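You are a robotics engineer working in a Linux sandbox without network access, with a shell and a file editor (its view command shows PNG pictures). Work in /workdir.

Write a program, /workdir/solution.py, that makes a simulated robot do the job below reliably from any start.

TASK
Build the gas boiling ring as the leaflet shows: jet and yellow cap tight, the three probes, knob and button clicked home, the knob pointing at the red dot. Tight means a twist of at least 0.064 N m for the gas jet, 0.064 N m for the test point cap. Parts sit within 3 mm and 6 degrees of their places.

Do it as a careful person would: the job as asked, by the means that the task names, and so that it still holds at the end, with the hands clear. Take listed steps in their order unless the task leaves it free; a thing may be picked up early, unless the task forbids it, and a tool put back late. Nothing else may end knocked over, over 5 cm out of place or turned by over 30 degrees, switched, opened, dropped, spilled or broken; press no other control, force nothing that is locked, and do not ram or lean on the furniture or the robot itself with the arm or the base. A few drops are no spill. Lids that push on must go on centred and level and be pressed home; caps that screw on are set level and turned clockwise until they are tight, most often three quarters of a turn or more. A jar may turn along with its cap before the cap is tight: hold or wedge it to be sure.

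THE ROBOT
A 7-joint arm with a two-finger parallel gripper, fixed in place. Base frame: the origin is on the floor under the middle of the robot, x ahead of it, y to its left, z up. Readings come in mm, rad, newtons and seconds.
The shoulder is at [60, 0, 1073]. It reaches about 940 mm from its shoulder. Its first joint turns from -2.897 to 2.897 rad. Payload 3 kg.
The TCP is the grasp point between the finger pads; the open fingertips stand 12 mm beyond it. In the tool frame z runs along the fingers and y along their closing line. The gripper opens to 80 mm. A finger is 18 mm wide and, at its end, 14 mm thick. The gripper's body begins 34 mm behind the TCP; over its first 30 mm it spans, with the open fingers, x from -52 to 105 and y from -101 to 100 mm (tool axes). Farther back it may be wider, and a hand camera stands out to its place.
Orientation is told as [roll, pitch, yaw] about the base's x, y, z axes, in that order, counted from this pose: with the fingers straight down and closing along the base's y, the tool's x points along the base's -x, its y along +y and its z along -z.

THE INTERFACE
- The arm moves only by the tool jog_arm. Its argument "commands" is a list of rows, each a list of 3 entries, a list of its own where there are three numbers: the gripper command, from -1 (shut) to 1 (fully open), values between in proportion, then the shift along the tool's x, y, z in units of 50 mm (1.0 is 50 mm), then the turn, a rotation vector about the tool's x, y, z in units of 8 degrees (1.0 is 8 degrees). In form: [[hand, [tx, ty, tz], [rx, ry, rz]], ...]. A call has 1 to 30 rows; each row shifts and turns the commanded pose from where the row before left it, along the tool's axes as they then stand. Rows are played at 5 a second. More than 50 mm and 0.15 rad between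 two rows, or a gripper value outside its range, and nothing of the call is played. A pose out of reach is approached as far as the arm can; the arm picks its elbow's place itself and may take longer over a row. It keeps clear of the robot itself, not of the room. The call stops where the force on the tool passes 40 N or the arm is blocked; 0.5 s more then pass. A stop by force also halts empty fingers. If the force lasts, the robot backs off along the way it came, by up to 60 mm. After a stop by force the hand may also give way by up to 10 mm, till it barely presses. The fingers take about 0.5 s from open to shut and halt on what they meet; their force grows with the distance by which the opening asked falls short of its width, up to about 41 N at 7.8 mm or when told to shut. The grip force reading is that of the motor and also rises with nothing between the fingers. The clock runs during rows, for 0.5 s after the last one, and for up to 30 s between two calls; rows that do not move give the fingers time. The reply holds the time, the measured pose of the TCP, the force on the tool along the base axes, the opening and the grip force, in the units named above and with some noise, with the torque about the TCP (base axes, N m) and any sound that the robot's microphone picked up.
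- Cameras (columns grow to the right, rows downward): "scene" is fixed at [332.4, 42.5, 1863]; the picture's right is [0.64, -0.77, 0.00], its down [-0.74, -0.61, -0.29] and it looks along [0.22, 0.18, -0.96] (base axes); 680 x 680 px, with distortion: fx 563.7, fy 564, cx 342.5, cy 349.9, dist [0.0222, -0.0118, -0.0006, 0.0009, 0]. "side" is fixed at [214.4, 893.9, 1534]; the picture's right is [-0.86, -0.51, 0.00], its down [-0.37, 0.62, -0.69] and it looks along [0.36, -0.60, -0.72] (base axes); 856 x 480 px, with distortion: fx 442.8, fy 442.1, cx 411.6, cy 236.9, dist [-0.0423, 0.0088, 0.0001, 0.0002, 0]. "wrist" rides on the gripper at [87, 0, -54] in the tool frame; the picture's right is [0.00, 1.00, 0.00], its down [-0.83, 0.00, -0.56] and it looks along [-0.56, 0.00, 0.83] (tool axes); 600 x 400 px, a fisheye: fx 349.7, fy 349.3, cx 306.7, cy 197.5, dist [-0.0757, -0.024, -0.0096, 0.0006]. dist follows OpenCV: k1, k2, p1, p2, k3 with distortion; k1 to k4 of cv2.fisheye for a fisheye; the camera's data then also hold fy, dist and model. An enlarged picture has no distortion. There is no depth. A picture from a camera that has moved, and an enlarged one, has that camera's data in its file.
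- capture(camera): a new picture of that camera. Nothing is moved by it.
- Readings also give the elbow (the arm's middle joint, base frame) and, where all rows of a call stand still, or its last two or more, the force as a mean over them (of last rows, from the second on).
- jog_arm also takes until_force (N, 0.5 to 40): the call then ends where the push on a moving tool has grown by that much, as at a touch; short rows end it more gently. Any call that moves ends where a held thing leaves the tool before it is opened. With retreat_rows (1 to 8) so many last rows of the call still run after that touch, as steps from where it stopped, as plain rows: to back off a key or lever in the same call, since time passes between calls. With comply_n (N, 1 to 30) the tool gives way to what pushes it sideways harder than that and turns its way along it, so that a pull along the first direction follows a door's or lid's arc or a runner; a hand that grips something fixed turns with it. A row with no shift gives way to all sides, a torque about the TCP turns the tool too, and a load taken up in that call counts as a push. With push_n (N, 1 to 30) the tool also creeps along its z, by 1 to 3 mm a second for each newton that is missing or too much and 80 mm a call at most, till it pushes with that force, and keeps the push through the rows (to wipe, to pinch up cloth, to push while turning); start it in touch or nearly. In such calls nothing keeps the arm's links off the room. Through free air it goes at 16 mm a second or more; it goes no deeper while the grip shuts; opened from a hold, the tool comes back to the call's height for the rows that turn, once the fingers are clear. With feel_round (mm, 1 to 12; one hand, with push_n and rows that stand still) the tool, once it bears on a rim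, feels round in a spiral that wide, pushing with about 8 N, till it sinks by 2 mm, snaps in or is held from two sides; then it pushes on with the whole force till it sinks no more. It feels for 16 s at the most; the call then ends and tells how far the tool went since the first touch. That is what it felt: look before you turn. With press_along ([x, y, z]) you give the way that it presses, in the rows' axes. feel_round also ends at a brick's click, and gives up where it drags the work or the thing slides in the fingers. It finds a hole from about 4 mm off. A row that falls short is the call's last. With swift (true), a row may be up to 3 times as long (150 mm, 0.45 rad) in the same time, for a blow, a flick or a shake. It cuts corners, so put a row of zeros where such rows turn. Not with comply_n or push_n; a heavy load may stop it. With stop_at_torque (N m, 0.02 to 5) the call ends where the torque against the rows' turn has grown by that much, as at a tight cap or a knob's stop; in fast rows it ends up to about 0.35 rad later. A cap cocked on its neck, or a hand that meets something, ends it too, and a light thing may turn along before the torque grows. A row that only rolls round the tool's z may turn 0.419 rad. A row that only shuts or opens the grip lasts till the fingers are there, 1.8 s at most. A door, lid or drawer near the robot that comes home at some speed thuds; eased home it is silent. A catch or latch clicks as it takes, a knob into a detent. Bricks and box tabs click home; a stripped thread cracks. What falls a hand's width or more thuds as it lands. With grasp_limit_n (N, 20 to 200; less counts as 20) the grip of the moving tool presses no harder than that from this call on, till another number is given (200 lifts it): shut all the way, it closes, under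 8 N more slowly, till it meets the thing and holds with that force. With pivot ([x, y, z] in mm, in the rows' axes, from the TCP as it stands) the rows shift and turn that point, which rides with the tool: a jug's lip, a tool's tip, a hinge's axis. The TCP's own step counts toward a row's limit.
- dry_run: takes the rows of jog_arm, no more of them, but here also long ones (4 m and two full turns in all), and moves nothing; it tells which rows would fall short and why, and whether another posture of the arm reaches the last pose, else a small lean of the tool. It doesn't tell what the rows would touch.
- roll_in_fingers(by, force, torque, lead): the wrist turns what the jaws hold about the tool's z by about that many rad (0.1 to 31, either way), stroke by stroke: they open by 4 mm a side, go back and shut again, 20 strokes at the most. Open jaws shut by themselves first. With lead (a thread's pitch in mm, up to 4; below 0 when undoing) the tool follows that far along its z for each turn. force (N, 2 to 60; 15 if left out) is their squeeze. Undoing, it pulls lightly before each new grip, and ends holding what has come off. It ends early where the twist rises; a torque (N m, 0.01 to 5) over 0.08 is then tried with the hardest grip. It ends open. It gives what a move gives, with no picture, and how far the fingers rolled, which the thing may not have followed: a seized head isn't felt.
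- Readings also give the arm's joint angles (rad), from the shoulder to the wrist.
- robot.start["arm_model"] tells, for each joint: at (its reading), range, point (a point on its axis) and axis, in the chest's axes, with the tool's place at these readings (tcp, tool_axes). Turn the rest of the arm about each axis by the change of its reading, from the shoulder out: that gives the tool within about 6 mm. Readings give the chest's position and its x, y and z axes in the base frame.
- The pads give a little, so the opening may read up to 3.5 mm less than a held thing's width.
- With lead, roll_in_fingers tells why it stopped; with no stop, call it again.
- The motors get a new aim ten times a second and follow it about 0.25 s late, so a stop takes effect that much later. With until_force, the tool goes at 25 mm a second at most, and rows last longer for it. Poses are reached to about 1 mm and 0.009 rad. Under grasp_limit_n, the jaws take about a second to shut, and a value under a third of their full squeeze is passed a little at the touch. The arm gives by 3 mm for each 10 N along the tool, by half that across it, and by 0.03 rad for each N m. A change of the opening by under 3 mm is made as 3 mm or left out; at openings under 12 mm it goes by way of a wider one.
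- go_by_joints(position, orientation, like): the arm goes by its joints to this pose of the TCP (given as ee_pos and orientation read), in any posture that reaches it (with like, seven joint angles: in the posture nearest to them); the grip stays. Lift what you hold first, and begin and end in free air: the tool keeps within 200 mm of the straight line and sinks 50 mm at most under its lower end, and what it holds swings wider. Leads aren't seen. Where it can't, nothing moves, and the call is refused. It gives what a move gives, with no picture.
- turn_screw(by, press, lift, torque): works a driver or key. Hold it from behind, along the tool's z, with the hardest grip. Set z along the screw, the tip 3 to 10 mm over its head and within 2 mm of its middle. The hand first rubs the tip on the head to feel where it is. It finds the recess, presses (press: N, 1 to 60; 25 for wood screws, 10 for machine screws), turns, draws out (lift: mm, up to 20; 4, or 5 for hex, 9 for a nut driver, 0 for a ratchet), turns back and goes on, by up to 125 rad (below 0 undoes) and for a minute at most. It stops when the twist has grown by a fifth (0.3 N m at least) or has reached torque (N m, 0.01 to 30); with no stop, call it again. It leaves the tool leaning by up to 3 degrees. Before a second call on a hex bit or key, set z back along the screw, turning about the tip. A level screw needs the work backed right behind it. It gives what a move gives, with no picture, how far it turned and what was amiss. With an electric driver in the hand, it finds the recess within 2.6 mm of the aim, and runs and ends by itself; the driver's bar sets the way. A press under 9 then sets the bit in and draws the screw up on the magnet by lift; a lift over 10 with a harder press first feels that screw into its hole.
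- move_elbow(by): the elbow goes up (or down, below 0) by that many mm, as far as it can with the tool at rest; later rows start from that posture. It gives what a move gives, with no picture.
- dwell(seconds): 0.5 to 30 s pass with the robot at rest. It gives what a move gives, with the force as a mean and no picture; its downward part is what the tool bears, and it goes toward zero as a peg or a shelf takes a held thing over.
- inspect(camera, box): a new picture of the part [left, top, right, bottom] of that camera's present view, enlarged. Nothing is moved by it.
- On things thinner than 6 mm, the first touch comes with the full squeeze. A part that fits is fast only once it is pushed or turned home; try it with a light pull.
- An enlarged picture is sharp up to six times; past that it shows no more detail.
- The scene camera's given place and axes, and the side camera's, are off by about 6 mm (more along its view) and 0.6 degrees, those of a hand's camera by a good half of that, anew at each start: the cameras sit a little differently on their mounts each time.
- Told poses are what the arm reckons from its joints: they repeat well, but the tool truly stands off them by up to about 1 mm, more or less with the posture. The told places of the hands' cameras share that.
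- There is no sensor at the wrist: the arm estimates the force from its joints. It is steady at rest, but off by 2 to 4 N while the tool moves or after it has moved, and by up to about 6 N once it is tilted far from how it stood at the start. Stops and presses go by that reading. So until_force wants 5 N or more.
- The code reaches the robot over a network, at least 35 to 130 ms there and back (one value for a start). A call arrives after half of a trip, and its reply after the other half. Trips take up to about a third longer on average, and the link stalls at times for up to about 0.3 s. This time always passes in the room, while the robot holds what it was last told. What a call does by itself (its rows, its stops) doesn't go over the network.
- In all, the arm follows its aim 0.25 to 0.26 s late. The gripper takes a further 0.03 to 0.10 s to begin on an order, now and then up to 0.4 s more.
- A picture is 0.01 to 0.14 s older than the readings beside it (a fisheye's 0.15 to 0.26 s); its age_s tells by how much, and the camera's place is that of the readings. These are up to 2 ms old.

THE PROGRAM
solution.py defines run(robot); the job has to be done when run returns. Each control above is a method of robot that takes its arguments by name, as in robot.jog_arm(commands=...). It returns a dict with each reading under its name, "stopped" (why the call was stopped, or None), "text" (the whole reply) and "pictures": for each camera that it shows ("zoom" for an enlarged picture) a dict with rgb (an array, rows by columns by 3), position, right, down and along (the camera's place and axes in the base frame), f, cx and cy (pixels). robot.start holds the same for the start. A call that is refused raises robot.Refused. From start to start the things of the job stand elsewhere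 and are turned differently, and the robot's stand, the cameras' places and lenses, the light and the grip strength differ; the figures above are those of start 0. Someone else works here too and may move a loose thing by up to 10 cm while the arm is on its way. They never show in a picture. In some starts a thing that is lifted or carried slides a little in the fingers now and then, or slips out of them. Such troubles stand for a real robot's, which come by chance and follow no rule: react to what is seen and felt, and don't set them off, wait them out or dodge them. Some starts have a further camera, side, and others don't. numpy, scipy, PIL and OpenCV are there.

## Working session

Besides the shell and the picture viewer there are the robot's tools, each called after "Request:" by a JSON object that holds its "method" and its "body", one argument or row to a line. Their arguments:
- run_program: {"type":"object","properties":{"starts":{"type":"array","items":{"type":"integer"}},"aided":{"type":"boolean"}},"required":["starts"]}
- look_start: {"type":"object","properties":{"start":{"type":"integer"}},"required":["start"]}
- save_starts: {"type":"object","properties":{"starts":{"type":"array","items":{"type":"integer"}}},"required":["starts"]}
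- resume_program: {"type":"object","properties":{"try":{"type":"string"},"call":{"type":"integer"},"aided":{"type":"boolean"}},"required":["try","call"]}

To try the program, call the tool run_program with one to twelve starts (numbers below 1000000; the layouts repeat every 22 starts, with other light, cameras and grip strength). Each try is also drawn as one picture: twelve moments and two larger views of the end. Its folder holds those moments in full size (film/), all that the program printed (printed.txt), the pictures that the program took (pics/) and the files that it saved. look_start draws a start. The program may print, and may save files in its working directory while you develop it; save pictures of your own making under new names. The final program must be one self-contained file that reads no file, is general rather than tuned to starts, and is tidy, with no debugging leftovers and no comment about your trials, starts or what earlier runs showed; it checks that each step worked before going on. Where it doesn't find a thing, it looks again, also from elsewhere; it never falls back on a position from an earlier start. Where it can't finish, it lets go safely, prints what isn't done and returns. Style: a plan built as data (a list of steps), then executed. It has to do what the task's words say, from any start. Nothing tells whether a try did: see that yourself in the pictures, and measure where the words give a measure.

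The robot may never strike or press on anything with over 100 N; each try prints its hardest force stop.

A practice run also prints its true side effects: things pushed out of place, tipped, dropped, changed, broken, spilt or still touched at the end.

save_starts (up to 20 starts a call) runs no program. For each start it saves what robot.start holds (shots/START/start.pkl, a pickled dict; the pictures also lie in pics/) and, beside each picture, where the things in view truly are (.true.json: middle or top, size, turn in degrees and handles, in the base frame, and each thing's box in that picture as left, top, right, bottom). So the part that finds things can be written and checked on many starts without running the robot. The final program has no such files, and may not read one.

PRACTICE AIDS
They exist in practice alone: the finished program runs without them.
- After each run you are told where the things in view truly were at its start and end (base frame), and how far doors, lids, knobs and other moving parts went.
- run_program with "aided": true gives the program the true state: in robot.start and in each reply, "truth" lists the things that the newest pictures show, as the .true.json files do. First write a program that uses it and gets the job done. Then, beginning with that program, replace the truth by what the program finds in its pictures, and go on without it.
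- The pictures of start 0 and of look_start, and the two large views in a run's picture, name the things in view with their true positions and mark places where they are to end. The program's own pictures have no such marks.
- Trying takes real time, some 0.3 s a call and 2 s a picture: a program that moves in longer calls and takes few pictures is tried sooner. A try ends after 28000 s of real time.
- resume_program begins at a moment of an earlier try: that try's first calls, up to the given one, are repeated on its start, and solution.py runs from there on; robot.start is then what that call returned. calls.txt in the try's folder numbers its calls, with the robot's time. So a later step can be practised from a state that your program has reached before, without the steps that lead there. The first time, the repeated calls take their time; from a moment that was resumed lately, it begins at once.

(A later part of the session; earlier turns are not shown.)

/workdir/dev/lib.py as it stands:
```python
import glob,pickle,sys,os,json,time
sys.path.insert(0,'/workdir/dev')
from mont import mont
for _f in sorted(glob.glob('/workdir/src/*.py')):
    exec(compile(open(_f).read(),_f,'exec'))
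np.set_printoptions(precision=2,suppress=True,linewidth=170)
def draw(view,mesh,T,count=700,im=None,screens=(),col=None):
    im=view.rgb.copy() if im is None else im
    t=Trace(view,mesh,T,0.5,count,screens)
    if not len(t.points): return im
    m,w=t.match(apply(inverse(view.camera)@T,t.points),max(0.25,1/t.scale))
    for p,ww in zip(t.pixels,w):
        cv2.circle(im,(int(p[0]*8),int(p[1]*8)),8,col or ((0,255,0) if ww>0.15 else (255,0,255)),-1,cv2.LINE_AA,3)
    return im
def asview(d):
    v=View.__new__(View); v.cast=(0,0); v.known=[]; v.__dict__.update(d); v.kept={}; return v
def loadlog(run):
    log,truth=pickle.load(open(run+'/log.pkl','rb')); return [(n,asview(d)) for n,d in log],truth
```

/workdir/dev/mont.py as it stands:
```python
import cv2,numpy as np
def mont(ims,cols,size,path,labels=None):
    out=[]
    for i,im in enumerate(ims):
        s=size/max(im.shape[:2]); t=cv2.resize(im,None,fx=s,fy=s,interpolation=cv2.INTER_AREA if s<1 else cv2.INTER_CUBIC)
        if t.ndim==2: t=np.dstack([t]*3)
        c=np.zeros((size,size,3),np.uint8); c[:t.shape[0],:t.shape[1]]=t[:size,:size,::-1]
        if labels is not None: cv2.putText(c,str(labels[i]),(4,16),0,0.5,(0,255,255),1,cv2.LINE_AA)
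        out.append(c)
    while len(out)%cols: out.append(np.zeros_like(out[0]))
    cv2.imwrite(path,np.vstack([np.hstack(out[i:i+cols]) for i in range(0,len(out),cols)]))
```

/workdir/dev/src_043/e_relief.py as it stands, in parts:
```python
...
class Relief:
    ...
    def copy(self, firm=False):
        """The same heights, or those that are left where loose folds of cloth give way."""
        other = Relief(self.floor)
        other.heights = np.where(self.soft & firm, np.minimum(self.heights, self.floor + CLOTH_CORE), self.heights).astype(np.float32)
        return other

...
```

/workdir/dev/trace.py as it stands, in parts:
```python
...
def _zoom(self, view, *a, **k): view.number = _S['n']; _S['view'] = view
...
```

Request:
{"method": "run_program", "body": {
  "starts": [44,46,47,49,50,51],
  "aided": false
}}

```text
start 44: the program ran to its end; ended at 1158 s after 555 calls; force stops 1, the hardest at 40 N; side effects: none; picture: runs/044_start44/film.png
truly, at the start (base frame, mm): gas boiling ring middle [679.0, 239.0, 788.0], turned -96.0 degrees; spill ring middle [699.0, 573.0, 757.0], turned -87.0 degrees; burner body middle [473.0, 680.0, 767.0], turned -10.0 degrees; flame ring middle [546.0, 584.0, 757.0], turned -156.0 degrees; burner cap middle [505.0, 467.0, 756.0], turned 43.0 degrees; pan rest middle [749.0, 45.0, 787.0], turned 2.0 degrees; pan rest middle [751.0, -15.0, 787.0], turned 2.0 degrees; pan rest middle [753.0, -75.0, 787.0], turned 2.0 degrees; pan rest middle [754.0, -135.0, 787.0], turned 2.0 degrees; knob bezel middle [587.0, -238.0, 744.0], turned -38.0 degrees; gas jet middle [687.0, -148.0, 755.0], turned 91.0 degrees; igniter middle [653.0, -17.0, 774.0], turned -88.0 degrees; thermocouple middle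 [654.0, -72.0, 776.0], turned -88.0 degrees; pilot burner middle [651.0, 38.0, 773.0], turned -88.0 degrees; gas knob middle [509.0, -42.0, 762.0], turned 125.0 degrees; spark button middle [600.0, -99.0, 756.0], turned -88.0 degrees
truly, at the end (base frame, mm): gas boiling ring middle [679.0, 239.0, 788.0], turned -96.0 degrees; spill ring middle [695.0, 236.0, 819.0], turned 13.0 degrees; burner body middle [694.0, 237.0, 832.0], turned -85.0 degrees; flame ring middle [694.0, 236.0, 856.0], turned 141.0 degrees; burner cap middle [695.0, 236.0, 868.0], turned 19.0 degrees; pan rest middle [743.0, 177.0, 849.0], turned -51.0 degrees; pan rest middle [754.0, 286.0, 849.0], turned 39.0 degrees; pan rest middle [645.0, 297.0, 849.0], turned 129.0 degrees; pan rest middle [634.0, 188.0, 849.0], turned -141.0 degrees; knob bezel middle [558.0, 251.0, 814.0], turned -44.0 degrees; gas jet middle [694.0, 237.0, 832.0], turned 174.0 degrees; igniter middle [698.0, 281.0, 837.0], turned 178.0 degrees; thermocouple middle [650.0, 241.0, 838.0], turned -155.0 degrees; pilot burner middle [690.0, 193.0, 835.0], turned 16.0 degrees; gas knob middle [558.0, 251.0, 833.0], turned -96.0 degrees; spark button middle [550.0, 171.0, 822.0], turned 169.0 degrees
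burner body: the burner body stays 2.8 mm over its seat
The boiling ring is built.

start 46: the program ran to its end; ended at 1193 s after 550 calls; force stops 0; side effects: none; picture: runs/044_start46/film.png
truly, at the start (base frame, mm): gas boiling ring middle [565.0, -299.0, 788.0], turned -135.0 degrees; spill ring middle [806.0, -90.0, 757.0], turned -141.0 degrees; burner body middle [780.0, 157.0, 766.0], turned -64.0 degrees; flame ring middle [711.0, 29.0, 757.0], turned -141.0 degrees; burner cap middle [605.0, -61.0, 753.0], turned -91.0 degrees; pan rest middle [492.0, -511.0, 787.0], turned -43.0 degrees; pan rest middle [451.0, -555.0, 787.0], turned -43.0 degrees; pan rest middle [410.0, -599.0, 787.0], turned -43.0 degrees; pan rest middle [369.0, -643.0, 787.0], turned -43.0 degrees; knob bezel middle [124.0, -467.0, 744.0], turned 137.0 degrees; gas jet middle [296.0, -701.0, 747.0], turned -97.0 degrees; igniter middle [379.0, -488.0, 774.0], turned -133.0 degrees; thermocouple middle [341.0, -528.0, 776.0], turned -133.0 degrees; pilot burner middle [416.0, -447.0, 773.0], turned -133.0 degrees; gas knob middle [253.0, -450.0, 762.0], turned 141.0 degrees; spark button middle [268.0, -520.0, 756.0], turned -147.0 degrees
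truly, at the end (base frame, mm): gas boiling ring middle [564.0, -299.0, 788.0], turned -135.0 degrees; spill ring middle [576.0, -310.0, 819.0], turned -94.0 degrees; burner body middle [575.0, -310.0, 832.0], turned -144.0 degrees; flame ring middle [575.0, -310.0, 856.0], turned -166.0 degrees; burner cap middle [575.0, -309.0, 868.0], turned -101.0 degrees; pan rest middle [574.0, -387.0, 849.0], turned -90.0 degrees; pan rest middle [652.0, -310.0, 849.0], turned 0.0 degrees; pan rest middle [575.0, -232.0, 849.0], turned 90.0 degrees; pan rest middle [497.0, -308.0, 849.0], turned 180.0 degrees; knob bezel middle [479.0, -211.0, 814.0], turned -82.0 degrees; gas jet middle [575.0, -309.0, 832.0], turned 134.0 degrees; igniter middle [606.0, -278.0, 837.0], turned 117.0 degrees; thermocouple middle [544.0, -278.0, 838.0], turned -85.0 degrees; pilot burner middle [543.0, -340.0, 835.0], turned -46.0 degrees; gas knob middle [479.0, -212.0, 833.0], turned -135.0 degrees; spark button middle [422.0, -268.0, 822.0], turned -34.0 degrees
pan rest 2: the arm was stopped: stopped in row 5: the held thing left the tool; the commanded pose is now the measured one
The boiling ring is built.

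start 47: the program ran to its end; ended at 949 s after 353 calls; force stops 0; side effects: none; picture: runs/044_start47/film.png
truly, at the start (base frame, mm): gas boiling ring middle [548.0, 181.0, 788.0], turned -93.0 degrees; spill ring middle [613.0, 466.0, 757.0], turned 118.0 degrees; burner body middle [467.0, 709.0, 762.0], turned -117.0 degrees; flame ring middle [394.0, 525.0, 757.0], turned -33.0 degrees; burner cap middle [378.0, 359.0, 752.0], turned 111.0 degrees; pan rest middle [622.0, -6.0, 787.0], turned 1.0 degrees; pan rest middle [623.0, -66.0, 787.0], turned 1.0 degrees; pan rest middle [623.0, -126.0, 787.0], turned 1.0 degrees; pan rest middle [624.0, -186.0, 787.0], turned 1.0 degrees; knob bezel middle [443.0, -14.0, 752.0], turned -89.0 degrees; gas jet middle [525.0, -287.0, 747.0], turned 62.0 degrees; igniter middle [524.0, -67.0, 774.0], turned -89.0 degrees; thermocouple middle [525.0, -122.0, 776.0], turned -89.0 degrees; pilot burner middle [523.0, -12.0, 773.0], turned -89.0 degrees; gas knob middle [379.0, -56.0, 762.0], turned -171.0 degrees; spark button middle [482.0, -117.0, 756.0], turned 136.0 degrees
truly, at the end (base frame, mm): gas boiling ring middle [548.0, 181.0, 788.0], turned -93.0 degrees; spill ring middle [563.0, 179.0, 819.0], turned 151.0 degrees; burner body middle [533.0, 687.0, 764.0], turned -143.0 degrees; flame ring middle [394.0, 525.0, 757.0], turned -33.0 degrees; burner cap middle [378.0, 359.0, 752.0], turned 111.0 degrees; pan rest middle [622.0, -6.0, 787.0], turned 1.0 degrees; pan rest middle [623.0, -66.0, 787.0], turned 1.0 degrees; pan rest middle [624.0, -126.0, 787.0], turned 1.0 degrees; pan rest middle [624.0, -186.0, 787.0], turned 1.0 degrees; knob bezel middle [443.0,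 -14.0, 752.0], turned -89.0 degrees; gas jet middle [563.0, 181.0, 832.0], turned -166.0 degrees; igniter middle [565.0, 225.0, 837.0], turned 173.0 degrees; thermocouple middle [519.0, 183.0, 838.0], turned -14.0 degrees; pilot burner middle [561.0, 137.0, 835.0], turned 4.0 degrees; gas knob middle [379.0, -56.0, 762.0], turned -171.0 degrees; spark button middle [436.0, -166.0, 756.0], turned 141.0 degrees
burner body: the arm was stopped: stopped in row 4: the held thing left the tool; the commanded pose is now the measured one
burner body: the hand has no room to take the burner body
burner body: the hand has no room to take the burner body
burner body: the hand has no room to take the burner body
burner body: the hand has no room to take the burner body
burner body: the hand has no room to take the burner body
burner body: the hand has no room to take the burner body
burner body: the hand has no room to take the burner body
burner body: the hand has no room to take the burner body
burner body: the hand has no room to take the burner body
burner body: the hand has no room to take the burner body
burner body: the hand has no room to take the burner body
burner body: the hand has no room to take the burner body
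burner body: the hand has no room to take the burner body
burner body: the hand has no room to take the burner body
burner body: the hand has no room to take the burner body
Not done: burner body, flame ring, burner cap, pan rest 1, pan rest 2, pan rest 3, pan rest 4, knob bezel, gas knob, spark button

start 49: the program ran to its end; ended at 1675 s after 648 calls; force stops 0; side effects: none; picture: runs/044_start49/film.png
truly, at the start (base frame, mm): gas boiling ring middle [567.0, 293.0, 788.0], turned -93.0 degrees; spill ring middle [596.0, 628.0, 757.0], turned 76.0 degrees; burner body middle [376.0, 668.0, 767.0], turned -178.0 degrees; flame ring middle [436.0, 564.0, 757.0], turned 85.0 degrees; burner cap middle [378.0, 478.0, 752.0], turned -65.0 degrees; pan rest middle [638.0, 75.0, 787.0], turned 0.0 degrees; pan rest middle [638.0, 15.0, 787.0], turned 0.0 degrees; pan rest middle [638.0, -45.0, 787.0], turned 0.0 degrees; pan rest middle [638.0, -105.0, 787.0], turned 0.0 degrees; knob bezel middle [467.0, -181.0, 744.0], turned 8.0 degrees; gas jet middle [645.0, -191.0, 747.0], turned -37.0 degrees; igniter middle [540.0, 15.0, 774.0], turned -90.0 degrees; thermocouple middle [540.0, -40.0, 776.0], turned -90.0 degrees; pilot burner middle [540.0, 70.0, 773.0], turned -90.0 degrees; gas knob middle [384.0, -44.0, 761.0], turned -67.0 degrees; spark button middle [485.0, -65.0, 756.0], turned -90.0 degrees
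truly, at the end (base frame, mm): gas boiling ring middle [566.0, 293.0, 788.0], turned -93.0 degrees; spill ring middle [581.0, 292.0, 819.0], turned 68.0 degrees; burner body middle [581.0, 293.0, 832.0], turned 44.0 degrees; flame ring middle [580.0, 293.0, 856.0], turned 152.0 degrees; burner cap middle [580.0, 294.0, 868.0], turned -171.0 degrees; pan rest middle [633.0, 234.0, 849.0], turned -48.0 degrees; pan rest middle [608.0, 124.0, 750.0], turned 37.0 degrees; pan rest middle [657.0, -28.0, 758.0], turned 23.0 degrees; pan rest middle [639.0, 344.0, 849.0], turned 42.0 degrees; knob bezel middle [467.0, -181.0, 744.0], turned 8.0 degrees; gas jet middle [581.0, 292.0, 832.0], turned -168.0 degrees; igniter middle [584.0, 336.0, 837.0], turned 174.0 degrees; thermocouple middle [537.0, 294.0, 838.0], turned 24.0 degrees; pilot burner middle [579.0, 248.0, 835.0], turned 15.0 degrees; gas knob middle [384.0, -44.0, 761.0], turned -67.0 degrees; spark button middle [486.0, -65.0, 756.0], turned -90.0 degrees
flame ring: the arm was stopped: stopped in row 5: the held thing left the tool; the commanded pose is now the measured one
pan rest 2: the arm was stopped: stopped in row 7: the held thing left the tool; the commanded pose is now the measured one
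pan rest 2: the arm was stopped: stopped in row 5: the held thing left the tool; the commanded pose is now the measured one
pan rest 2: the pan rest is no longer where it was seen
pan rest 2: the fingers met something 19 mm over the pan rest
pan rest 2: the arm was stopped: stopped in row 5: the held thing left the tool; the commanded pose is now the measured one
pan rest 3: the hand has no room to take the pan rest
pan rest 3: the hand has no room to take the pan rest
pan rest 3: the hand has no room to take the pan rest
pan rest 3: the hand has no room to take the pan rest
pan rest 3: the hand has no room to take the pan rest
pan rest 3: the hand has no room to take the pan rest
pan rest 3: the hand has no room to take the pan rest
pan rest 3: the hand has no room to take the pan rest
pan rest 3: the hand has no room to take the pan rest
pan rest 3: the hand has no room to take the pan rest
pan rest 3: the hand has no room to take the pan rest
pan rest 3: the hand has no room to take the pan rest
pan rest 3: the hand has no room to take the pan rest
pan rest 3: the hand has no room to take the pan rest
pan rest 3: the hand has no room to take the pan rest
pan rest 3: the hand has no room to take the pan rest
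Not done: pan rest 3, pan rest 4, knob bezel, gas knob, spark button

start 50: the program ran to its end; ended at 367 s after 136 calls; force stops 0; side effects: none; picture: runs/044_start50/film.png
truly, at the start (base frame, mm): gas boiling ring middle [578.0, 348.0, 788.0], turned -86.0 degrees; spill ring middle [604.0, 604.0, 757.0], turned -82.0 degrees; burner body middle [376.0, 649.0, 762.0], turned 80.0 degrees; flame ring middle [453.0, 643.0, 757.0], turned -94.0 degrees; burner cap middle [409.0, 535.0, 756.0], turned 110.0 degrees; pan rest middle [649.0, 116.0, 787.0], turned -9.0 degrees; pan rest middle [640.0, 56.0, 787.0], turned -9.0 degrees; pan rest middle [631.0, -3.0, 787.0], turned -9.0 degrees; pan rest middle [621.0, -62.0, 787.0], turned -9.0 degrees; knob bezel middle [442.0, 119.0, 752.0], turned 66.0 degrees; gas jet middle [520.0, -147.0, 747.0], turned -115.0 degrees; igniter middle [543.0, 72.0, 774.0], turned -99.0 degrees; thermocouple middle [534.0, 18.0, 776.0], turned -99.0 degrees; pilot burner middle [551.0, 126.0, 773.0], turned -99.0 degrees; gas knob middle [379.0, 43.0, 760.0], turned -120.0 degrees; spark button middle [476.0, 2.0, 756.0], turned -99.0 degrees
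truly, at the end (base frame, mm): gas boiling ring middle [578.0, 348.0, 788.0], turned -86.0 degrees; spill ring middle [604.0, 604.0, 757.0], turned -82.0 degrees; burner body middle [376.0, 649.0, 762.0], turned 80.0 degrees; flame ring middle [453.0, 643.0, 757.0], turned -94.0 degrees; burner cap middle [409.0, 535.0, 756.0], turned 110.0 degrees; pan rest middle [649.0, 116.0, 787.0], turned -9.0 degrees; pan rest middle [640.0, 56.0, 787.0], turned -9.0 degrees; pan rest middle [631.0, -3.0, 787.0], turned -9.0 degrees; pan rest middle [621.0, -62.0, 787.0], turned -9.0 degrees; knob bezel middle [442.0, 119.0, 752.0], turned 66.0 degrees; gas jet middle [636.0, 350.0, 818.0], turned 66.0 degrees; igniter middle [543.0, 72.0, 774.0], turned -99.0 degrees; thermocouple middle [534.0, 18.0, 776.0], turned -99.0 degrees; pilot burner middle [551.0, 126.0, 773.0], turned -99.0 degrees; gas knob middle [379.0, 43.0, 760.0], turned -120.0 degrees; spark button middle [476.0, 2.0, 756.0], turned -99.0 degrees
gas jet: the gas jet does not get tight
gas jet: the hand has no room to take the gas jet
gas jet: the hand has no room to take the gas jet
gas jet: the hand has no room to take the gas jet
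gas jet: the hand has no room to take the gas jet
gas jet: the hand has no room to take the gas jet
gas jet: the hand has no room to take the gas jet
gas jet: the hand has no room to take the gas jet
gas jet: the hand has no room to take the gas jet
gas jet: the hand has no room to take the gas jet
gas jet: the hand has no room to take the gas jet
gas jet: the hand has no room to take the gas jet
gas jet: the hand has no room to take the gas jet
gas jet: the hand has no room to take the gas jet
gas jet: the hand has no room to take the gas jet
gas jet: the hand has no room to take the gas jet
Not done: gas jet, test point cap, igniter, thermocouple, pilot burner, spill ring, burner body, flame ring, burner cap, pan rest 1, pan rest 2, pan rest 3, pan rest 4, knob bezel, gas knob, spark button

start 51: the program ran to its end; ended at 1121 s after 530 calls; force stops 1, the hardest at 40 N; side effects: none; picture: runs/044_start51/film.png
truly, at the start (base frame, mm): gas boiling ring middle [587.0, -243.0, 788.0], turned -139.0 degrees; spill ring middle [864.0, -57.0, 757.0], turned -137.0 degrees; burner body middle [788.0, 163.0, 767.0], turned 35.0 degrees; flame ring middle [712.0, 78.0, 757.0], turned 15.0 degrees; burner cap middle [619.0, -7.0, 756.0], turned -178.0 degrees; pan rest middle [527.0, -473.0, 787.0], turned -42.0 degrees; pan rest middle [486.0, -517.0, 787.0], turned -42.0 degrees; pan rest middle [446.0, -562.0, 787.0], turned -42.0 degrees; pan rest middle [406.0, -606.0, 787.0], turned -42.0 degrees; knob bezel middle [391.0, -328.0, 752.0], turned -149.0 degrees; gas jet middle [295.0, -549.0, 755.0], turned -11.0 degrees; igniter middle [414.0, -451.0, 774.0], turned -132.0 degrees; thermocouple middle [377.0, -492.0, 776.0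], turned -132.0 degrees; pilot burner middle [450.0, -410.0, 773.0], turned -132.0 degrees; gas knob middle [285.0, -428.0, 762.0], turned 103.0 degrees; spark button middle [312.0, -483.0, 756.0], turned 85.0 degrees
truly, at the end (base frame, mm): gas boiling ring middle [586.0, -243.0, 788.0], turned -139.0 degrees; spill ring middle [597.0, -256.0, 819.0], turned -46.0 degrees; burner body middle [597.0, -255.0, 832.0], turned -57.0 degrees; flame ring middle [596.0, -255.0, 856.0], turned -51.0 degrees; burner cap middle [597.0, -256.0, 868.0], turned -86.0 degrees; pan rest middle [590.0, -332.0, 849.0], turned -94.0 degrees; pan rest middle [673.0, -260.0, 849.0], turned -4.0 degrees; pan rest middle [602.0, -177.0, 849.0], turned 86.0 degrees; pan rest middle [519.0, -249.0, 849.0], turned 176.0 degrees; knob bezel middle [507.0, -151.0, 814.0], turned -57.0 degrees; gas jet middle [596.0, -255.0, 832.0], turned 175.0 degrees; igniter middle [629.0, -226.0, 837.0], turned -87.0 degrees; thermocouple middle [567.0, -221.0, 838.0], turned -63.0 degrees; pilot burner middle [563.0, -283.0, 835.0], turned -36.0 degrees; gas knob middle [507.0, -151.0, 833.0], turned -140.0 degrees; spark button middle [446.0, -203.0, 822.0], turned 150.0 degrees
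The boiling ring is built.
```

```bash
cd /workdir && head -75 runs/044_start50/trace.txt | tail -58 | cut -c1-230
```

```text
[25]       gas knob 0.48 at [378.   44.3 758.9] tilt 21
[25]       thermocouple 0.43 at [532.9  19.4 775.6] tilt 1
[25]       igniter 0.42 at [541.3  74.6 774.2] tilt 1
[25]       gas jet 0.41 at [ 521.2 -145.7  748.2] tilt 90
[25]       pan rest 0.31 at [609.6 879.2 779.9] tilt 0
[27]   refine gas jet True 0.61 at [ 520.5 -146.5  747.8] tilt 91
[27]   plan cost 12.6 at [-7.  0. 18.] hold lean 65 tool x [-0.8  0.4 -0.4] z [ 0.4 -0.2 -0.9]
[30]   refine gas jet True 0.69 at [ 520.3 -146.7  747.9] tilt 90
[30]   plan cost 12.5 at [-7. -0. 18.] hold lean 65 tool x [-0.8  0.4 -0.4] z [ 0.4 -0.2 -0.9]
[35]   lower 0.2 [-0.2  0.2] F [1.0, -0.7, 3.1]
[36]   grasp 15.9/16 skew 0.0 [-13.7   0.3  14.4]
[40]   gauge [-0.3 -0.2  0.5] [ 0.1 -0.   0.1] 0.51 0.51 n30 at [593.4 349.4 866.1] tilt 0
[40]      base 0.51 [-0.3 -0.6 -0.3]
[44]   lower 0.3 [-0.1 -0.7] F [3.9, 2.3, 1.9]
[45]   gauge [-0.2 -0.   0.2] [ 0.1 -0.   0.2] 0.49 0.50 n30 at [593.1 348.4 845.9] tilt 0
[45]      base 0.49 [ 0.3  0.1 -0.1]
[48]     jog_arm {'until_force': 7.0} [591.3, 356.3, 847.5] F [2.7, 2.7, 1.1] w 15.9 ['stopped in row 5: touch']
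[48]   lower 7.8 [ 0.1 -0.2] F [2.7, 2.7, 1.1]
[48]   offered [ 0.2 -0.   5.8]
[53]      base 0.53 [ 0.   0.7 -0.4]
[58]   lower 0.3 [-0.1  0. ] F [0.5, -0.2, 1.6]
[59]     roll_in_fingers {} [593.1, 350.1, 843.6] F [0.8, 1.7, 2.4] w 0.3 ['stopped: the jaws are shut, and hold nothing']
[60]     roll_in_fingers {} [593.1, 350.1, 843.6] F [0.9, 1.6, 2.3] w 0.3 ['stopped: the jaws are shut, and hold nothing']
[61]     roll_in_fingers {} [593.1, 350.1, 843.6] F [0.9, 1.6, 2.4] w 0.3 ['stopped: the jaws are shut, and hold nothing']
[62]     roll_in_fingers {} [593.1, 350.1, 843.6] F [1.0, 1.6, 2.4] w 0.3 ['stopped: the jaws are shut, and hold nothing']
[63]     roll_in_fingers {} [593.1, 350.1, 843.6] F [0.9, 1.6, 2.4] w 0.3 ['stopped: the jaws are shut, and hold nothing']
[63] HITCH the gas jet does not get tight
[65]   RECOVERED False
[65]   REVIEWED ['gas jet', 'test point cap', 'igniter']
[67]   refine gas jet False 1.00 at [593.5 349.  838.3] tilt 0
[69] find_parts 13s wanted 1 found 3
[69]       gas jet 0.42 at [636.1 350.7 821.4] tilt 49
[69]       gas jet 0.32 at [591.3 391.1 822.5] tilt 14
[69]       gas jet 0.32 at [737.1 291.5 748.3] tilt 87
[71]   refine gas jet True 0.63 at [636.9 351.5 818.8] tilt 90
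[73]   refine gas jet True 0.19 at [589.8 393.4 822.5] tilt 20
[75]   refine gas jet False 0.32 at [737.1 291.5 748.3] tilt 87
[77]   refine gas jet True 0.64 at [636.8 351.6 818.7] tilt 90
[77]   plan none
[77] HITCH the hand has no room to take the gas jet
[79]   RECOVERED False
[79]   REVIEWED ['gas jet', 'test point cap', 'igniter']
[81]   refine gas jet True 0.62 at [636.8 351.6 818.7] tilt 90
[81]   plan none
[81] HITCH the hand has no room to take the gas jet
[83]   RECOVERED False
[83]   REVIEWED ['gas jet', 'test point cap', 'igniter']
[85]   refine gas jet True 0.63 at [636.4 351.1 818.3] tilt 90
[85]   plan none
[85] HITCH the hand has no room to take the gas jet
[87]   RECOVERED False
[87]   REVIEWED ['gas jet', 'test point cap', 'igniter']
[89]   refine gas jet True 0.62 at [636.9 351.3 818.4] tilt 90
[89]   plan none
[89] HITCH the hand has no room to take the gas jet
[91]   RECOVERED False
[91]   REVIEWED ['gas jet', 'test point cap', 'igniter']
[93]   refine gas jet True 0.64 at [637.  351.5 818.5] tilt 90
```

```bash
cd /workdir && awk '/STEP spill ring/{f=1} f' runs/044_start47/trace.txt | head -44 | cut -c1-200; cat dev/show.py
```

```text
[221] STEP spill ring True clock 586 real 816
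[224]   refine burner body True 0.74 at [467.4 708.5 762. ] tilt 0
[224]   plan cost 1.6 at [ 0.  0. 42.] hold lean 15 tool x [-0.4 -0.9 -0.3] z [ 0.1  0.2 -1. ]
[227]   refine burner body True 0.66 at [466.8 708.7 762. ] tilt 0
[227]   plan cost 1.7 at [ 0.  0. 42.] hold lean 15 tool x [-0.3 -0.9 -0.3] z [ 0.1  0.2 -1. ]
[232]   lower -0.2 [-0.1 -0.5] F [0.9, -0.1, 1.3]
[233]   grasp 56.7/58 skew 0.0 [10.6 -0.1 40.4]
[235]     jog_arm {} [530.3, 597.1, 822.0] F [0.9, -1.4, 0.2] w 0.0 ['stopped in row 4: the held thing left the tool']
[235] HITCH the arm was stopped: stopped in row 4: the held thing left the tool; the commanded pose is now the measured one
[237]   RECOVERED False
[239]      base 0.50 [ 0.4  0.3 -0.1]
[239]   seat spill ring [ 1.   0.3 -0.7] [ 0.3 -0.1 -1.2] 0.57
[239]   REVIEWED ['burner body', 'flame ring', 'burner cap']
[241]   refine burner body False 0.00 at [530.6 596.4 769.5] tilt 0
[243] find_parts 16s wanted 1 found 3
[243]       burner body 0.46 at [533.5 687.  764.8] tilt 77
[243]       burner body 0.43 at [852.1 781.7 774.2] tilt 141
[243]       burner body 0.38 at [610.4 816.7 768.5] tilt 90
[245]   refine burner body True 0.51 at [532.5 686.9 764.8] tilt 78
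[247]   refine burner body True 0.39 at [589.3 797.4 774.3] tilt 114
[249]   refine burner body True 0.48 at [532.9 686.9 764.5] tilt 77
[249]   plan none
[249] HITCH the hand has no room to take the burner body
[251]   RECOVERED False
[253]      base 0.52 [-0.3 -1.   0. ]
[253]   seat spill ring [ 1.5  0.5 -0.7] [ 0.2 -0.9  2.4] 0.57
[253]   REVIEWED ['burner body', 'flame ring', 'burner cap']
[256]   refine burner body True 0.47 at [532.3 686.8 764.5] tilt 77
[256]   plan none
[256] HITCH the hand has no room to take the burner body
[258]   RECOVERED False
[261]      base 0.52 [ 0.2  0.  -0.1]
[261]   seat spill ring [ 1.5  0.5 -0.7] [ 0.3 -1.   2.1] 0.57
[261]   REVIEWED ['burner body', 'flame ring', 'burner cap']
[263]   refine burner body True 0.46 at [532.7 686.8 764.5] tilt 77
[263]   plan none
[263] HITCH the hand has no room to take the burner body
[265]   RECOVERED False
[268]      base 0.52 [ 0.  -0.   0.1]
[268]   seat spill ring [ 1.5  0.4 -0.6] [ 0.3 -1.   2.3] 0.56
[268]   REVIEWED ['burner body', 'flame ring', 'burner cap']
[271]   refine burner body True 0.47 at [532.1 687.  764.5] tilt 77
[271]   plan none
[271] HITCH the hand has no room to take the burner body
from lib import *
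KINDS={k.name:k.mesh for k in list(globals().values()) if isinstance(k,Kind)}; KINDS['base']=BASE
def views(run):
    out=[]; calls=[int(l.split()[0]) for l in open(run+'/calls.txt') if 'inspect' in l]; pngs=sorted(glob.glob(run+'/pics/*_zoom.png'),key=lambda p:int(os.path.basename(p).split('_')[0])); file=dict(zip(calls[-len(pngs):],pngs))
    V=pickle.load(open(run+'/views.pkl','rb')); off=min(file)-V[0][0]; file={k-off:f for k,f in file.items()}
    for n,tag,d,solids in V:
        v=asview(d); v.rgb=cv2.imread(file[n])[...,::-1].copy(); out.append((n,tag,v,solids))
    return out
if __name__=='__main__':
    run=glob.glob('runs/'+sys.argv[1]+'*')[0] if not sys.argv[1].startswith('runs') else sys.argv[1]
    want=sys.argv[2].split(','); cols=int(sys.argv[3]) if len(sys.argv)>3 else 4; size=int(sys.argv[4]) if len(sys.argv)>4 else 400
    ims,labels=[],[]
    for n,tag,v,solids in views(run):
        if (tag in want or str(n) in want) and f'{n} {tag}' not in labels:
            im=v.rgb.copy()
            if len(sys.argv)<6:
              for name,T in solids:
                try: im=draw(v,KINDS[name],T,300 if name=='base' else 90,im)
                except Exception as e: pass
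            ims.append(im); labels.append(f'{n} {tag}')
    mont(ims,cols,size,'v/a.png',labels)
```

```bash
cd /workdir && python dev/show.py runs/044_start50 45,53,67,71 4 420 raw && grep -nE "^ *(4[6-9]|5[0-9]|60) " runs/044_start50/calls.txt | cut -c1-150
```

```text
46:46 127.6 s jog_arm
47:47 128.8 s jog_arm
48:48 130.3 s jog_arm
49:49 131.6 s jog_arm
50:50 132.8 s jog_arm
51:51 136.2 s jog_arm
52:52 137.4 s jog_arm
53:53 137.4 s inspect
54:54 139.1 s jog_arm
55:55 140.4 s jog_arm
56:56 142.0 s jog_arm
57:57 143.9 s jog_arm
58:58 145.3 s jog_arm
59:59 148.2 s roll_in_fingers
60:60 150.3 s roll_in_fingers
```

```bash
cd /workdir && awk '/STEP pan rest 1/{f=1} f' runs/044_start49/trace.txt | grep -vE "seat |  base |REVIEWED|RECOVERED" | head -75 | cut -c1-150
```

```text
[375] STEP pan rest 1 True clock 844 real 1134
[378]   refine pan rest True 0.61 at [637.7  16.7 787. ] tilt 2
[378]   plan cost 0.4 at [ 0.  0. 73.] hold lean 0 tool x [-1.  0. -0.] z [ 0.  0. -1.]
[381]   refine pan rest True 0.50 at [637.2  16.  787.5] tilt 2
[381]   plan cost 0.4 at [ 0. -0. 73.] hold lean 0 tool x [-1. -0. -0.] z [ 0.  0. -1.]
[386]   lower -0.3 [ 0.3 -0.2] F [0.1, 1.3, 1.5]
[387]   grasp 14.0/14 skew 0.0 [ 0.3  0.1 72. ]
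[389]     jog_arm {} [690.9, 172.0, 912.6] F [-1.1, -1.1, 0.9] w 0.0 ['stopped in row 7: the held thing left the tool']
[389] HITCH the arm was stopped: stopped in row 7: the held thing left the tool; the commanded pose is now the measured one
[395]   refine pan rest False 0.00 at [659.8 161.1 780.7] tilt 0
[397] find_parts 61s wanted 1 found 3
[397]       pan rest 0.16 at [619.  158.4 761.2] tilt 50
[397]       pan rest 0.14 at [596.2 172.6 759.8] tilt 107
[397]       pan rest 0.09 at [523.7 192.1 816.6] tilt 82
[399]   refine pan rest True 0.24 at [641.1 147.9 781.5] tilt 17
[401]   refine pan rest False 0.09 at [523.7 192.1 816.6] tilt 82
[403]   refine pan rest False 0.24 at [641.1 147.9 781.5] tilt 17
[405] find_parts 54s wanted 1 found 2
[405]       pan rest 0.27 at [642.8 146.6 780.7] tilt 90
[405]       pan rest 0.08 at [608.8 173.1 856.2] tilt 6
[407]   refine pan rest False 0.27 at [642.8 146.6 780.7] tilt 90
[409]   refine pan rest True 0.16 at [602.5 183.5 844.7] tilt 119
[411]   refine pan rest False 0.16 at [602.5 183.5 844.7] tilt 119
[413] find_parts 48s wanted 1 found 3
[413]       pan rest 0.22 at [604.9 139.2 766.7] tilt 61
[413]       pan rest 0.11 at [778.5 265.9 791.6] tilt 12
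[413]       pan rest 0.10 at [350.5 -35.6 784.8] tilt 27
[415]   refine pan rest True 0.48 at [606.7 123.6 751.3] tilt 63
[417]   refine pan rest False 0.11 at [778.5 265.9 791.6] tilt 12
[420]   refine pan rest False 0.10 at [350.5 -35.6 784.8] tilt 27
[422]   refine pan rest True 0.62 at [637.3 -43.6 787.3] tilt 2
[422]   plan cost 0.4 at [-0.  0. 73.] hold lean 0 tool x [-1. -0. -0.] z [ 0.  0. -1.]
[425]   refine pan rest True 0.51 at [637.3 -44.  787.6] tilt 2
[425]   plan cost 0.4 at [ 0.  0. 73.] hold lean 0 tool x [-1. -0. -0.] z [ 0.  0. -1.]
[430]   lower 0.1 [ 0.3 -0. ] F [-0.4, 0.6, 0.7]
[431]   grasp 14.0/14 skew 0.0 [ 0.3  0.2 73.2]
[433]     jog_arm {} [692.2, 48.6, 876.2] F [-1.4, 0.8, -0.2] w 0.0 ['stopped in row 5: the held thing left the tool']
[433] HITCH the arm was stopped: stopped in row 5: the held thing left the tool; the commanded pose is now the measured one
[441]   refine pan rest True 0.54 at [678.1   4.  756.7] tilt 59
[441]   plan cost 6.7 at [ 0.  0. 73.] hold lean 25 tool x [-0.2  0.9 -0.5] z [ 0.5 -0.3 -0.8]
[445]   refine pan rest True 0.31 at [671.6  -4.9 779.4] tilt 91
[445]   plan none
[445]   HALT [452.4 472.7 755.4] [-0.7  0.7  0. ]
[445]   plan cost 11.3 at [-34.    7.5  73. ] hold lean 90 tool x [0.3 0.9 0.2] z [ 0.1  0.2 -1. ]
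[446]     jog_arm {} [630.5, 10.9, 844.9] F [0.4, -0.5, -0.6] w 29.9 ['out of reach, approached as far as the arm can: row 6 (row 6: joint 7 at its en
[447]     move_elbow {} [630.5, 11.1, 845.0] F [0.7, 0.4, -0.2] w 29.9 []
[448]     jog_arm {} [631.0, 11.0, 845.1] F [1.3, 0.2, 0.2] w 29.9 ['out of reach, approached as far as the arm can: row 1 (row 1: joint 7 at its end 
[450]   refine pan rest False 0.31 at [671.6  -4.9 779.4] tilt 91
[451]     jog_arm {} [631.2, 10.5, 848.2] F [0.8, 0.1, 0.1] w 29.9 ['out of reach, approached as far as the arm can: row 1 (row 1: joint 7 at its end 
[452]     go_by_joints {} [479.6, 7.8, 1073.2] F [-0.5, 1.5, -0.9] w 29.9 []
[455]   refine pan rest True 0.16 at [688.6   7.5 758.1] tilt 63
[455]   plan none
[457]   refine pan rest True 0.21 at [688.9   8.8 756.6] tilt 61
[459]   refine pan rest True 0.25 at [685.6   8.  757.9] tilt 62
[459]   plan none
[459]   STAND [211.  104.  -62.1] [-1.  -0.1]
[459]   plan cost 5.1 at [-0.  0. 73.] hold lean 35 tool x [-0.1  0.9 -0.3] z [ 0.6 -0.2 -0.8]
[462]   refine pan rest False 0.25 at [685.6   8.  757.9] tilt 62
[465]   refine pan rest True 0.17 at [693.    5.9 758. ] tilt 62
[465]   plan cost 5.0 at [-0.  0. 73.] hold lean 35 tool x [-0.1  0.9 -0.3] z [ 0.6 -0.2 -0.8]
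[470]   refine pan rest False 0.17 at [693.    5.9 758. ] tilt 62
[473]   refine pan rest False 0.17 at [693.    5.9 758. ] tilt 62
[473] HITCH the pan rest is no longer where it was seen
[479]   refine pan rest True 0.32 at [668.7 -10.1 762.3] tilt 63
[479]   plan cost 3.3 at [ 0. -0. 73.] hold lean 15 tool x [ 0.5 -0.5  0.7] z [ 0.4 -0.6 -0.7]
[482]   refine pan rest True 0.48 at [651.2 -21.4 759. ] tilt 63
[482]   plan none
[482]   STAND [-79.2 -79.2   0. ] [ 0.7 -0.7]
[482]   plan cost 11.0 at [  0. -10.  47.] hold lean 50 tool x [-0.3  1.  -0.1] z [ 0.5  0.  -0.9]
[486]   refine pan rest True 0.39 at [651.  -21.  758.5] tilt 62
[486]   plan cost 10.2 at [-0. -7. 44.] hold lean 50 tool x [-0.3  1.  -0.1] z [ 0.5  0.  -0.9]
[489]     jog_arm {'until_force': 7.0} [674.4, -13.4, 800.7] F [-1.5, 0.5, 0.4] w 29.9 ['stopped in row 6: touch']
[489]   lower 19.0 [-0.6 -0.6] F [-1.5, 0.5, 0.4]
[496]   lower -0.6 [ 0.4 -0.2] F [0.7, 0.3, 0.2]
[500]   NUDGED [658.9 -14.9 758.5]
```

View /workdir/v/a.png

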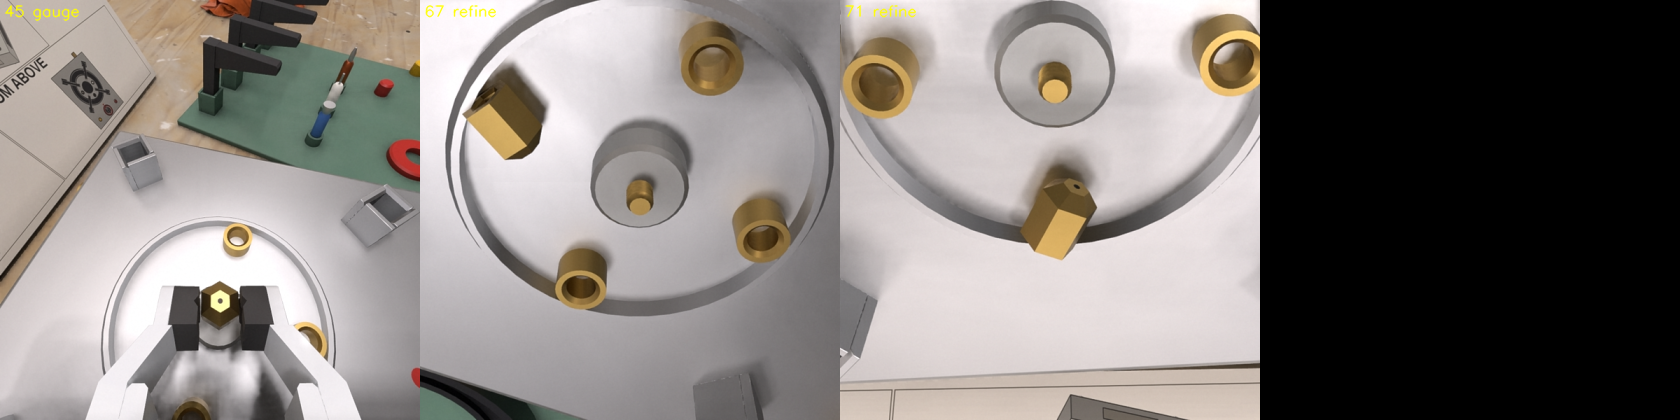

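```bash
cd /workdir && for d in runs/03[5-9]_* runs/04[0134]_*; do awk -v d=$d '/feel_round/{fr=fr"F"} /offered/{o=$0} /roll_in/{if(o!=""){sub(/.*offered/,"",o); printf "%s %s%s | ", (n++?"":d), o, fr; o=""; fr=""}} /STEP test point/{exit} END{print ""}' $d/trace.txt; done 2>/dev/null | grep start | cut -c1-120; ls runs/044_start50/pics | head -20 | tr '\n' ' '
```

```text
runs/035_start10  [ 0.6 -0.6  4. ]F |   [-1.1 -1.4  3.3] | 
runs/035_start12  [ 4.6 -0.5  1.7]F |   [0.6 0.3 3.2] | 
runs/035_start13  [0.3 1.  1.9] |   [0.5 0.8 4.1] | 
runs/035_start14  [-0.1 -1.   3.5] |   [-0.5 -0.6  3.7]F | 
runs/040_start15  [ 0.3 -0.   4.4] |   [-1.4 -1.2  3.2]F | 
runs/040_start16  [0.4 1.3 3.3] |   [0.5 0.9 3.6] | 
runs/040_start17  [-0.2  0.8  3.4] |   [-0.2  0.7  6.4] | 
runs/040_start18  [ 0.  -0.4  3.9] |   [ 0.4 -0.5  3.8] | 
runs/041_start16  [0.5 1.5 3.2] |   [1.  0.9 3.7] | 
runs/041_start2  [-0.7  1.   3.7]F |   [-1.3  0.6  3.3]F | 
runs/041_start20  [-0.4  0.7  3.6] |   [-0.2  0.4  3.4] | 
runs/041_start21  [ 0.1 -0.9  4. ] |   [ 0.1 -1.   3.8] | 
runs/043_start21  [-0.3 -0.4  3. ]F |   [-0.1 -0.6  3.6]F | 
runs/043_start23  [-0.3  0.1  3.5] |   [-0.8  0.2  3.1] | 
runs/043_start26  [-1.  -0.6  3.6] |   [-0.1 -0.7  3.3] | 
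runs/043_start32  [0.1 0.8 3.1] |   [-0.9  0.4  6.5] | 
runs/044_start44  [-0.2 -0.5  5.3] |   [-0.9 -1.   3.8] | 
runs/044_start46  [-0.1 -0.7  3.3] |   [ 0.4 -0.3  3.9] | 
runs/044_start47  [-1.  -0.1  4.9]F |   [-1.5 -0.2  3.5]F | 
runs/044_start49  [1.2 1.  3. ] |   [0.4 0.8 3.2]F | 
runs/044_start50  [ 0.2 -0.   5.8] | 
runs/044_start51  [-0.6 -0.5  3.6] |   [-0.1 -0.2  3.8] | 
000_scene.json 000_scene.png 000_side.json 000_side.png 000_wrist.json 000_wrist.png 002_zoom.json 002_zoom.png 005_zoom.json 005_zoom.png 008_zoom.json 008_zoom.png 012_zoom.json 012_zoom.png 015_zoom.json 015_zoom.png 017_zoom.json 017_zoom.png 023_zoom.json 023_zoom.png 
```

```bash
cd /workdir && cat > dev/raw.py <<'E'
# raw.py RUN calls [cols size]: the zoom pictures taken at those calls
import sys,glob,os,cv2
sys.path.insert(0,'/workdir/dev')
from mont import mont
run=sys.argv[1]; calls=[int(l.split()[0]) for l in open(run+'/calls.txt') if 'inspect' in l]
pngs=sorted(glob.glob(run+'/pics/*_zoom.png'),key=lambda p:int(os.path.basename(p).split('_')[0])); file=dict(zip(calls[-len(pngs):],pngs))
want=[int(c) for c in sys.argv[2].split(',')]
mont([cv2.imread(file[c])[...,::-1].copy() for c in want],int(sys.argv[3]),int(sys.argv[4]),'v/a.png',[str(c) for c in want])
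E
python dev/raw.py runs/044_start50 45,53 2 600
```

```text
(no output)
```

View /workdir/v/a.png

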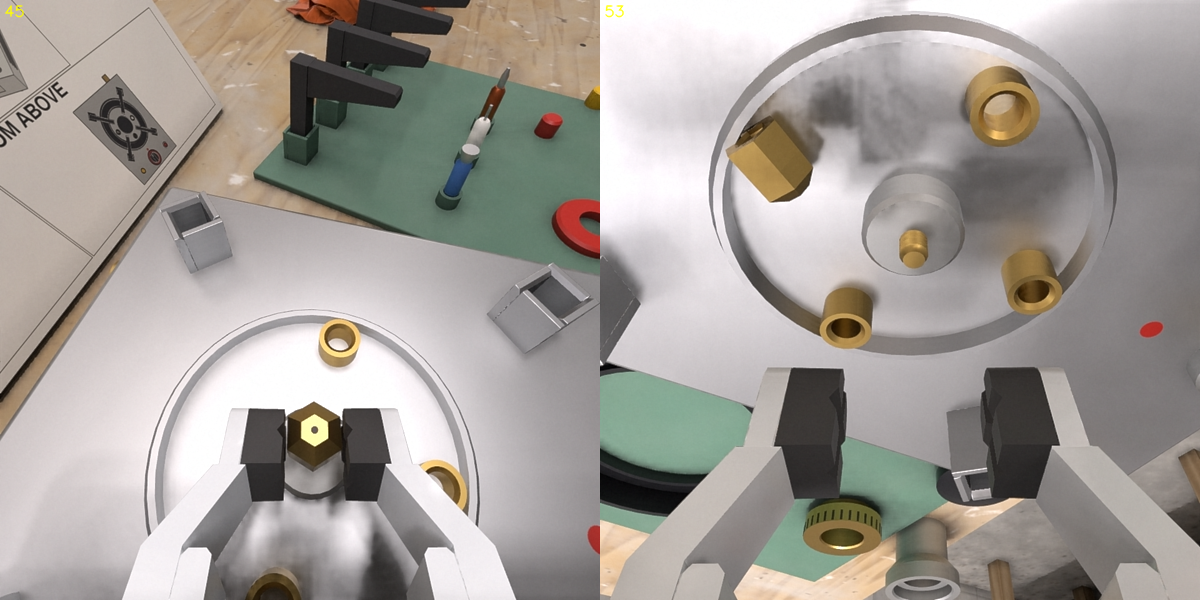

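```bash
cd /workdir && awk '/NUDGED/{f=1} f' runs/044_start49/trace.txt | grep -vE "seat |  base |REVIEWED|RECOVERED" | head -48 | cut -c1-140 | grep -vE "lower|gauge"; cat runs/04*/trace.txt runs/03*/trace.txt | grep feel_round | sed -E "s/.*stopped in row [0-9]+: //; s/-?[0-9.]+/N/g" | cut -c1-170 | sort | uniq -c; python dev/show.py runs/044_start49 395,399,415,441,445,479,486 4 400
```

```text
[500]   NUDGED [658.9 -14.9 758.5]
[500] HITCH the fingers met something 19 mm over the pan rest
[504]     move_elbow {} [552.3, 272.8, 1030.3] F [0.1, 0.0, 0.0] w 59.3 []
[507]   refine pan rest True 0.42 at [655.8 -25.2 756.8] tilt 72
[507]   plan none
[507]   NEIGHBOUR of pan rest is pan rest [ 637.7 -102.7  788.3]
[509]     move_elbow {} [638.0, -182.5, 907.0] F [-0.8, 1.2, -0.7] w 59.3 []
[510]   refine pan rest True 0.34 at [ 639.  -103.5  787.5] tilt 2
[510]   plan cost 0.4 at [ 0.  0. 73.] hold lean 0 tool x [-1. -0. -0.] z [ 0.  0. -1.]
[513]   refine pan rest True 0.53 at [ 638.5 -103.9  787.5] tilt 2
[513]   plan cost 0.4 at [ 0.  0. 73.] hold lean 0 tool x [-1. -0. -0.] z [ 0.  0. -1.]
[519]   grasp 14.0/14 skew 0.0 [-0.7  0.1 72.9]
[520]     jog_arm {} [670.8, -104.4, 853.7] F [0.0, 1.3, 0.2] w 0.0 ['stopped in row 5: the held thing left the tool']
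[520] HITCH the arm was stopped: stopped in row 5: the held thing left the tool; the commanded pose is now the measured one
[527]   refine pan rest True 0.40 at [ 638.6 -103.5  787.4] tilt 2
[527]   plan cost 1.0 at [ 0.  -0.  65.5] hold lean 0 tool x [-1. -0. -0.] z [ 0.  0. -1.]
[530]   refine pan rest True 0.46 at [ 638.3 -104.   787.8] tilt 2
[530]   plan cost 1.0 at [ 0.   0.  65.5] hold lean 0 tool x [-1. -0. -0.] z [ 0.  0. -1.]
[536]   grasp 14.0/14 skew 0.0 [-0.2  0.4 65.9]
[548]   offered [-0.  -0.6 -0.5]
[551] STEP pan rest 2 True clock 1474 real 1882
[553]   refine pan rest True 0.44 at [607.4 124.2 751. ] tilt 63
[553]   plan none
[553] HITCH the hand has no room to take the pan rest
[559]   refine pan rest True 0.46 at [607.9 124.4 750.6] tilt 63
[559]   plan none
[559] HITCH the hand has no room to take the pan rest
[565]   refine pan rest True 0.44 at [607.7 124.3 750.5] tilt 63
[565]   plan none
[565] HITCH the hand has no room to take the pan rest
[571]   refine pan rest True 0.46 at [607.6 124.4 750.4] tilt 63
[571]   plan none
[571] HITCH the hand has no room to take the pan rest
[578]   refine pan rest True 0.47 at [607.8 124.1 750.6] tilt 63
[578]   plan none
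[578] HITCH the hand has no room to take the pan rest
[585]   refine pan rest True 0.45 at [607.6 124.3 750.5] tilt 63
[585]   plan none
[585] HITCH the hand has no room to take the pan rest
[591]   refine pan rest True 0.47 at [607.8 124.2 750.6] tilt 63
[591]   plan none
[591] HITCH the hand has no room to take the pan rest
      4 [N]     jog_arm {'push_n': N, 'feel_round': N} [N, N, N] F [N, N, N] w N []
     52 it sank and bears again, or is held from two sides']
```

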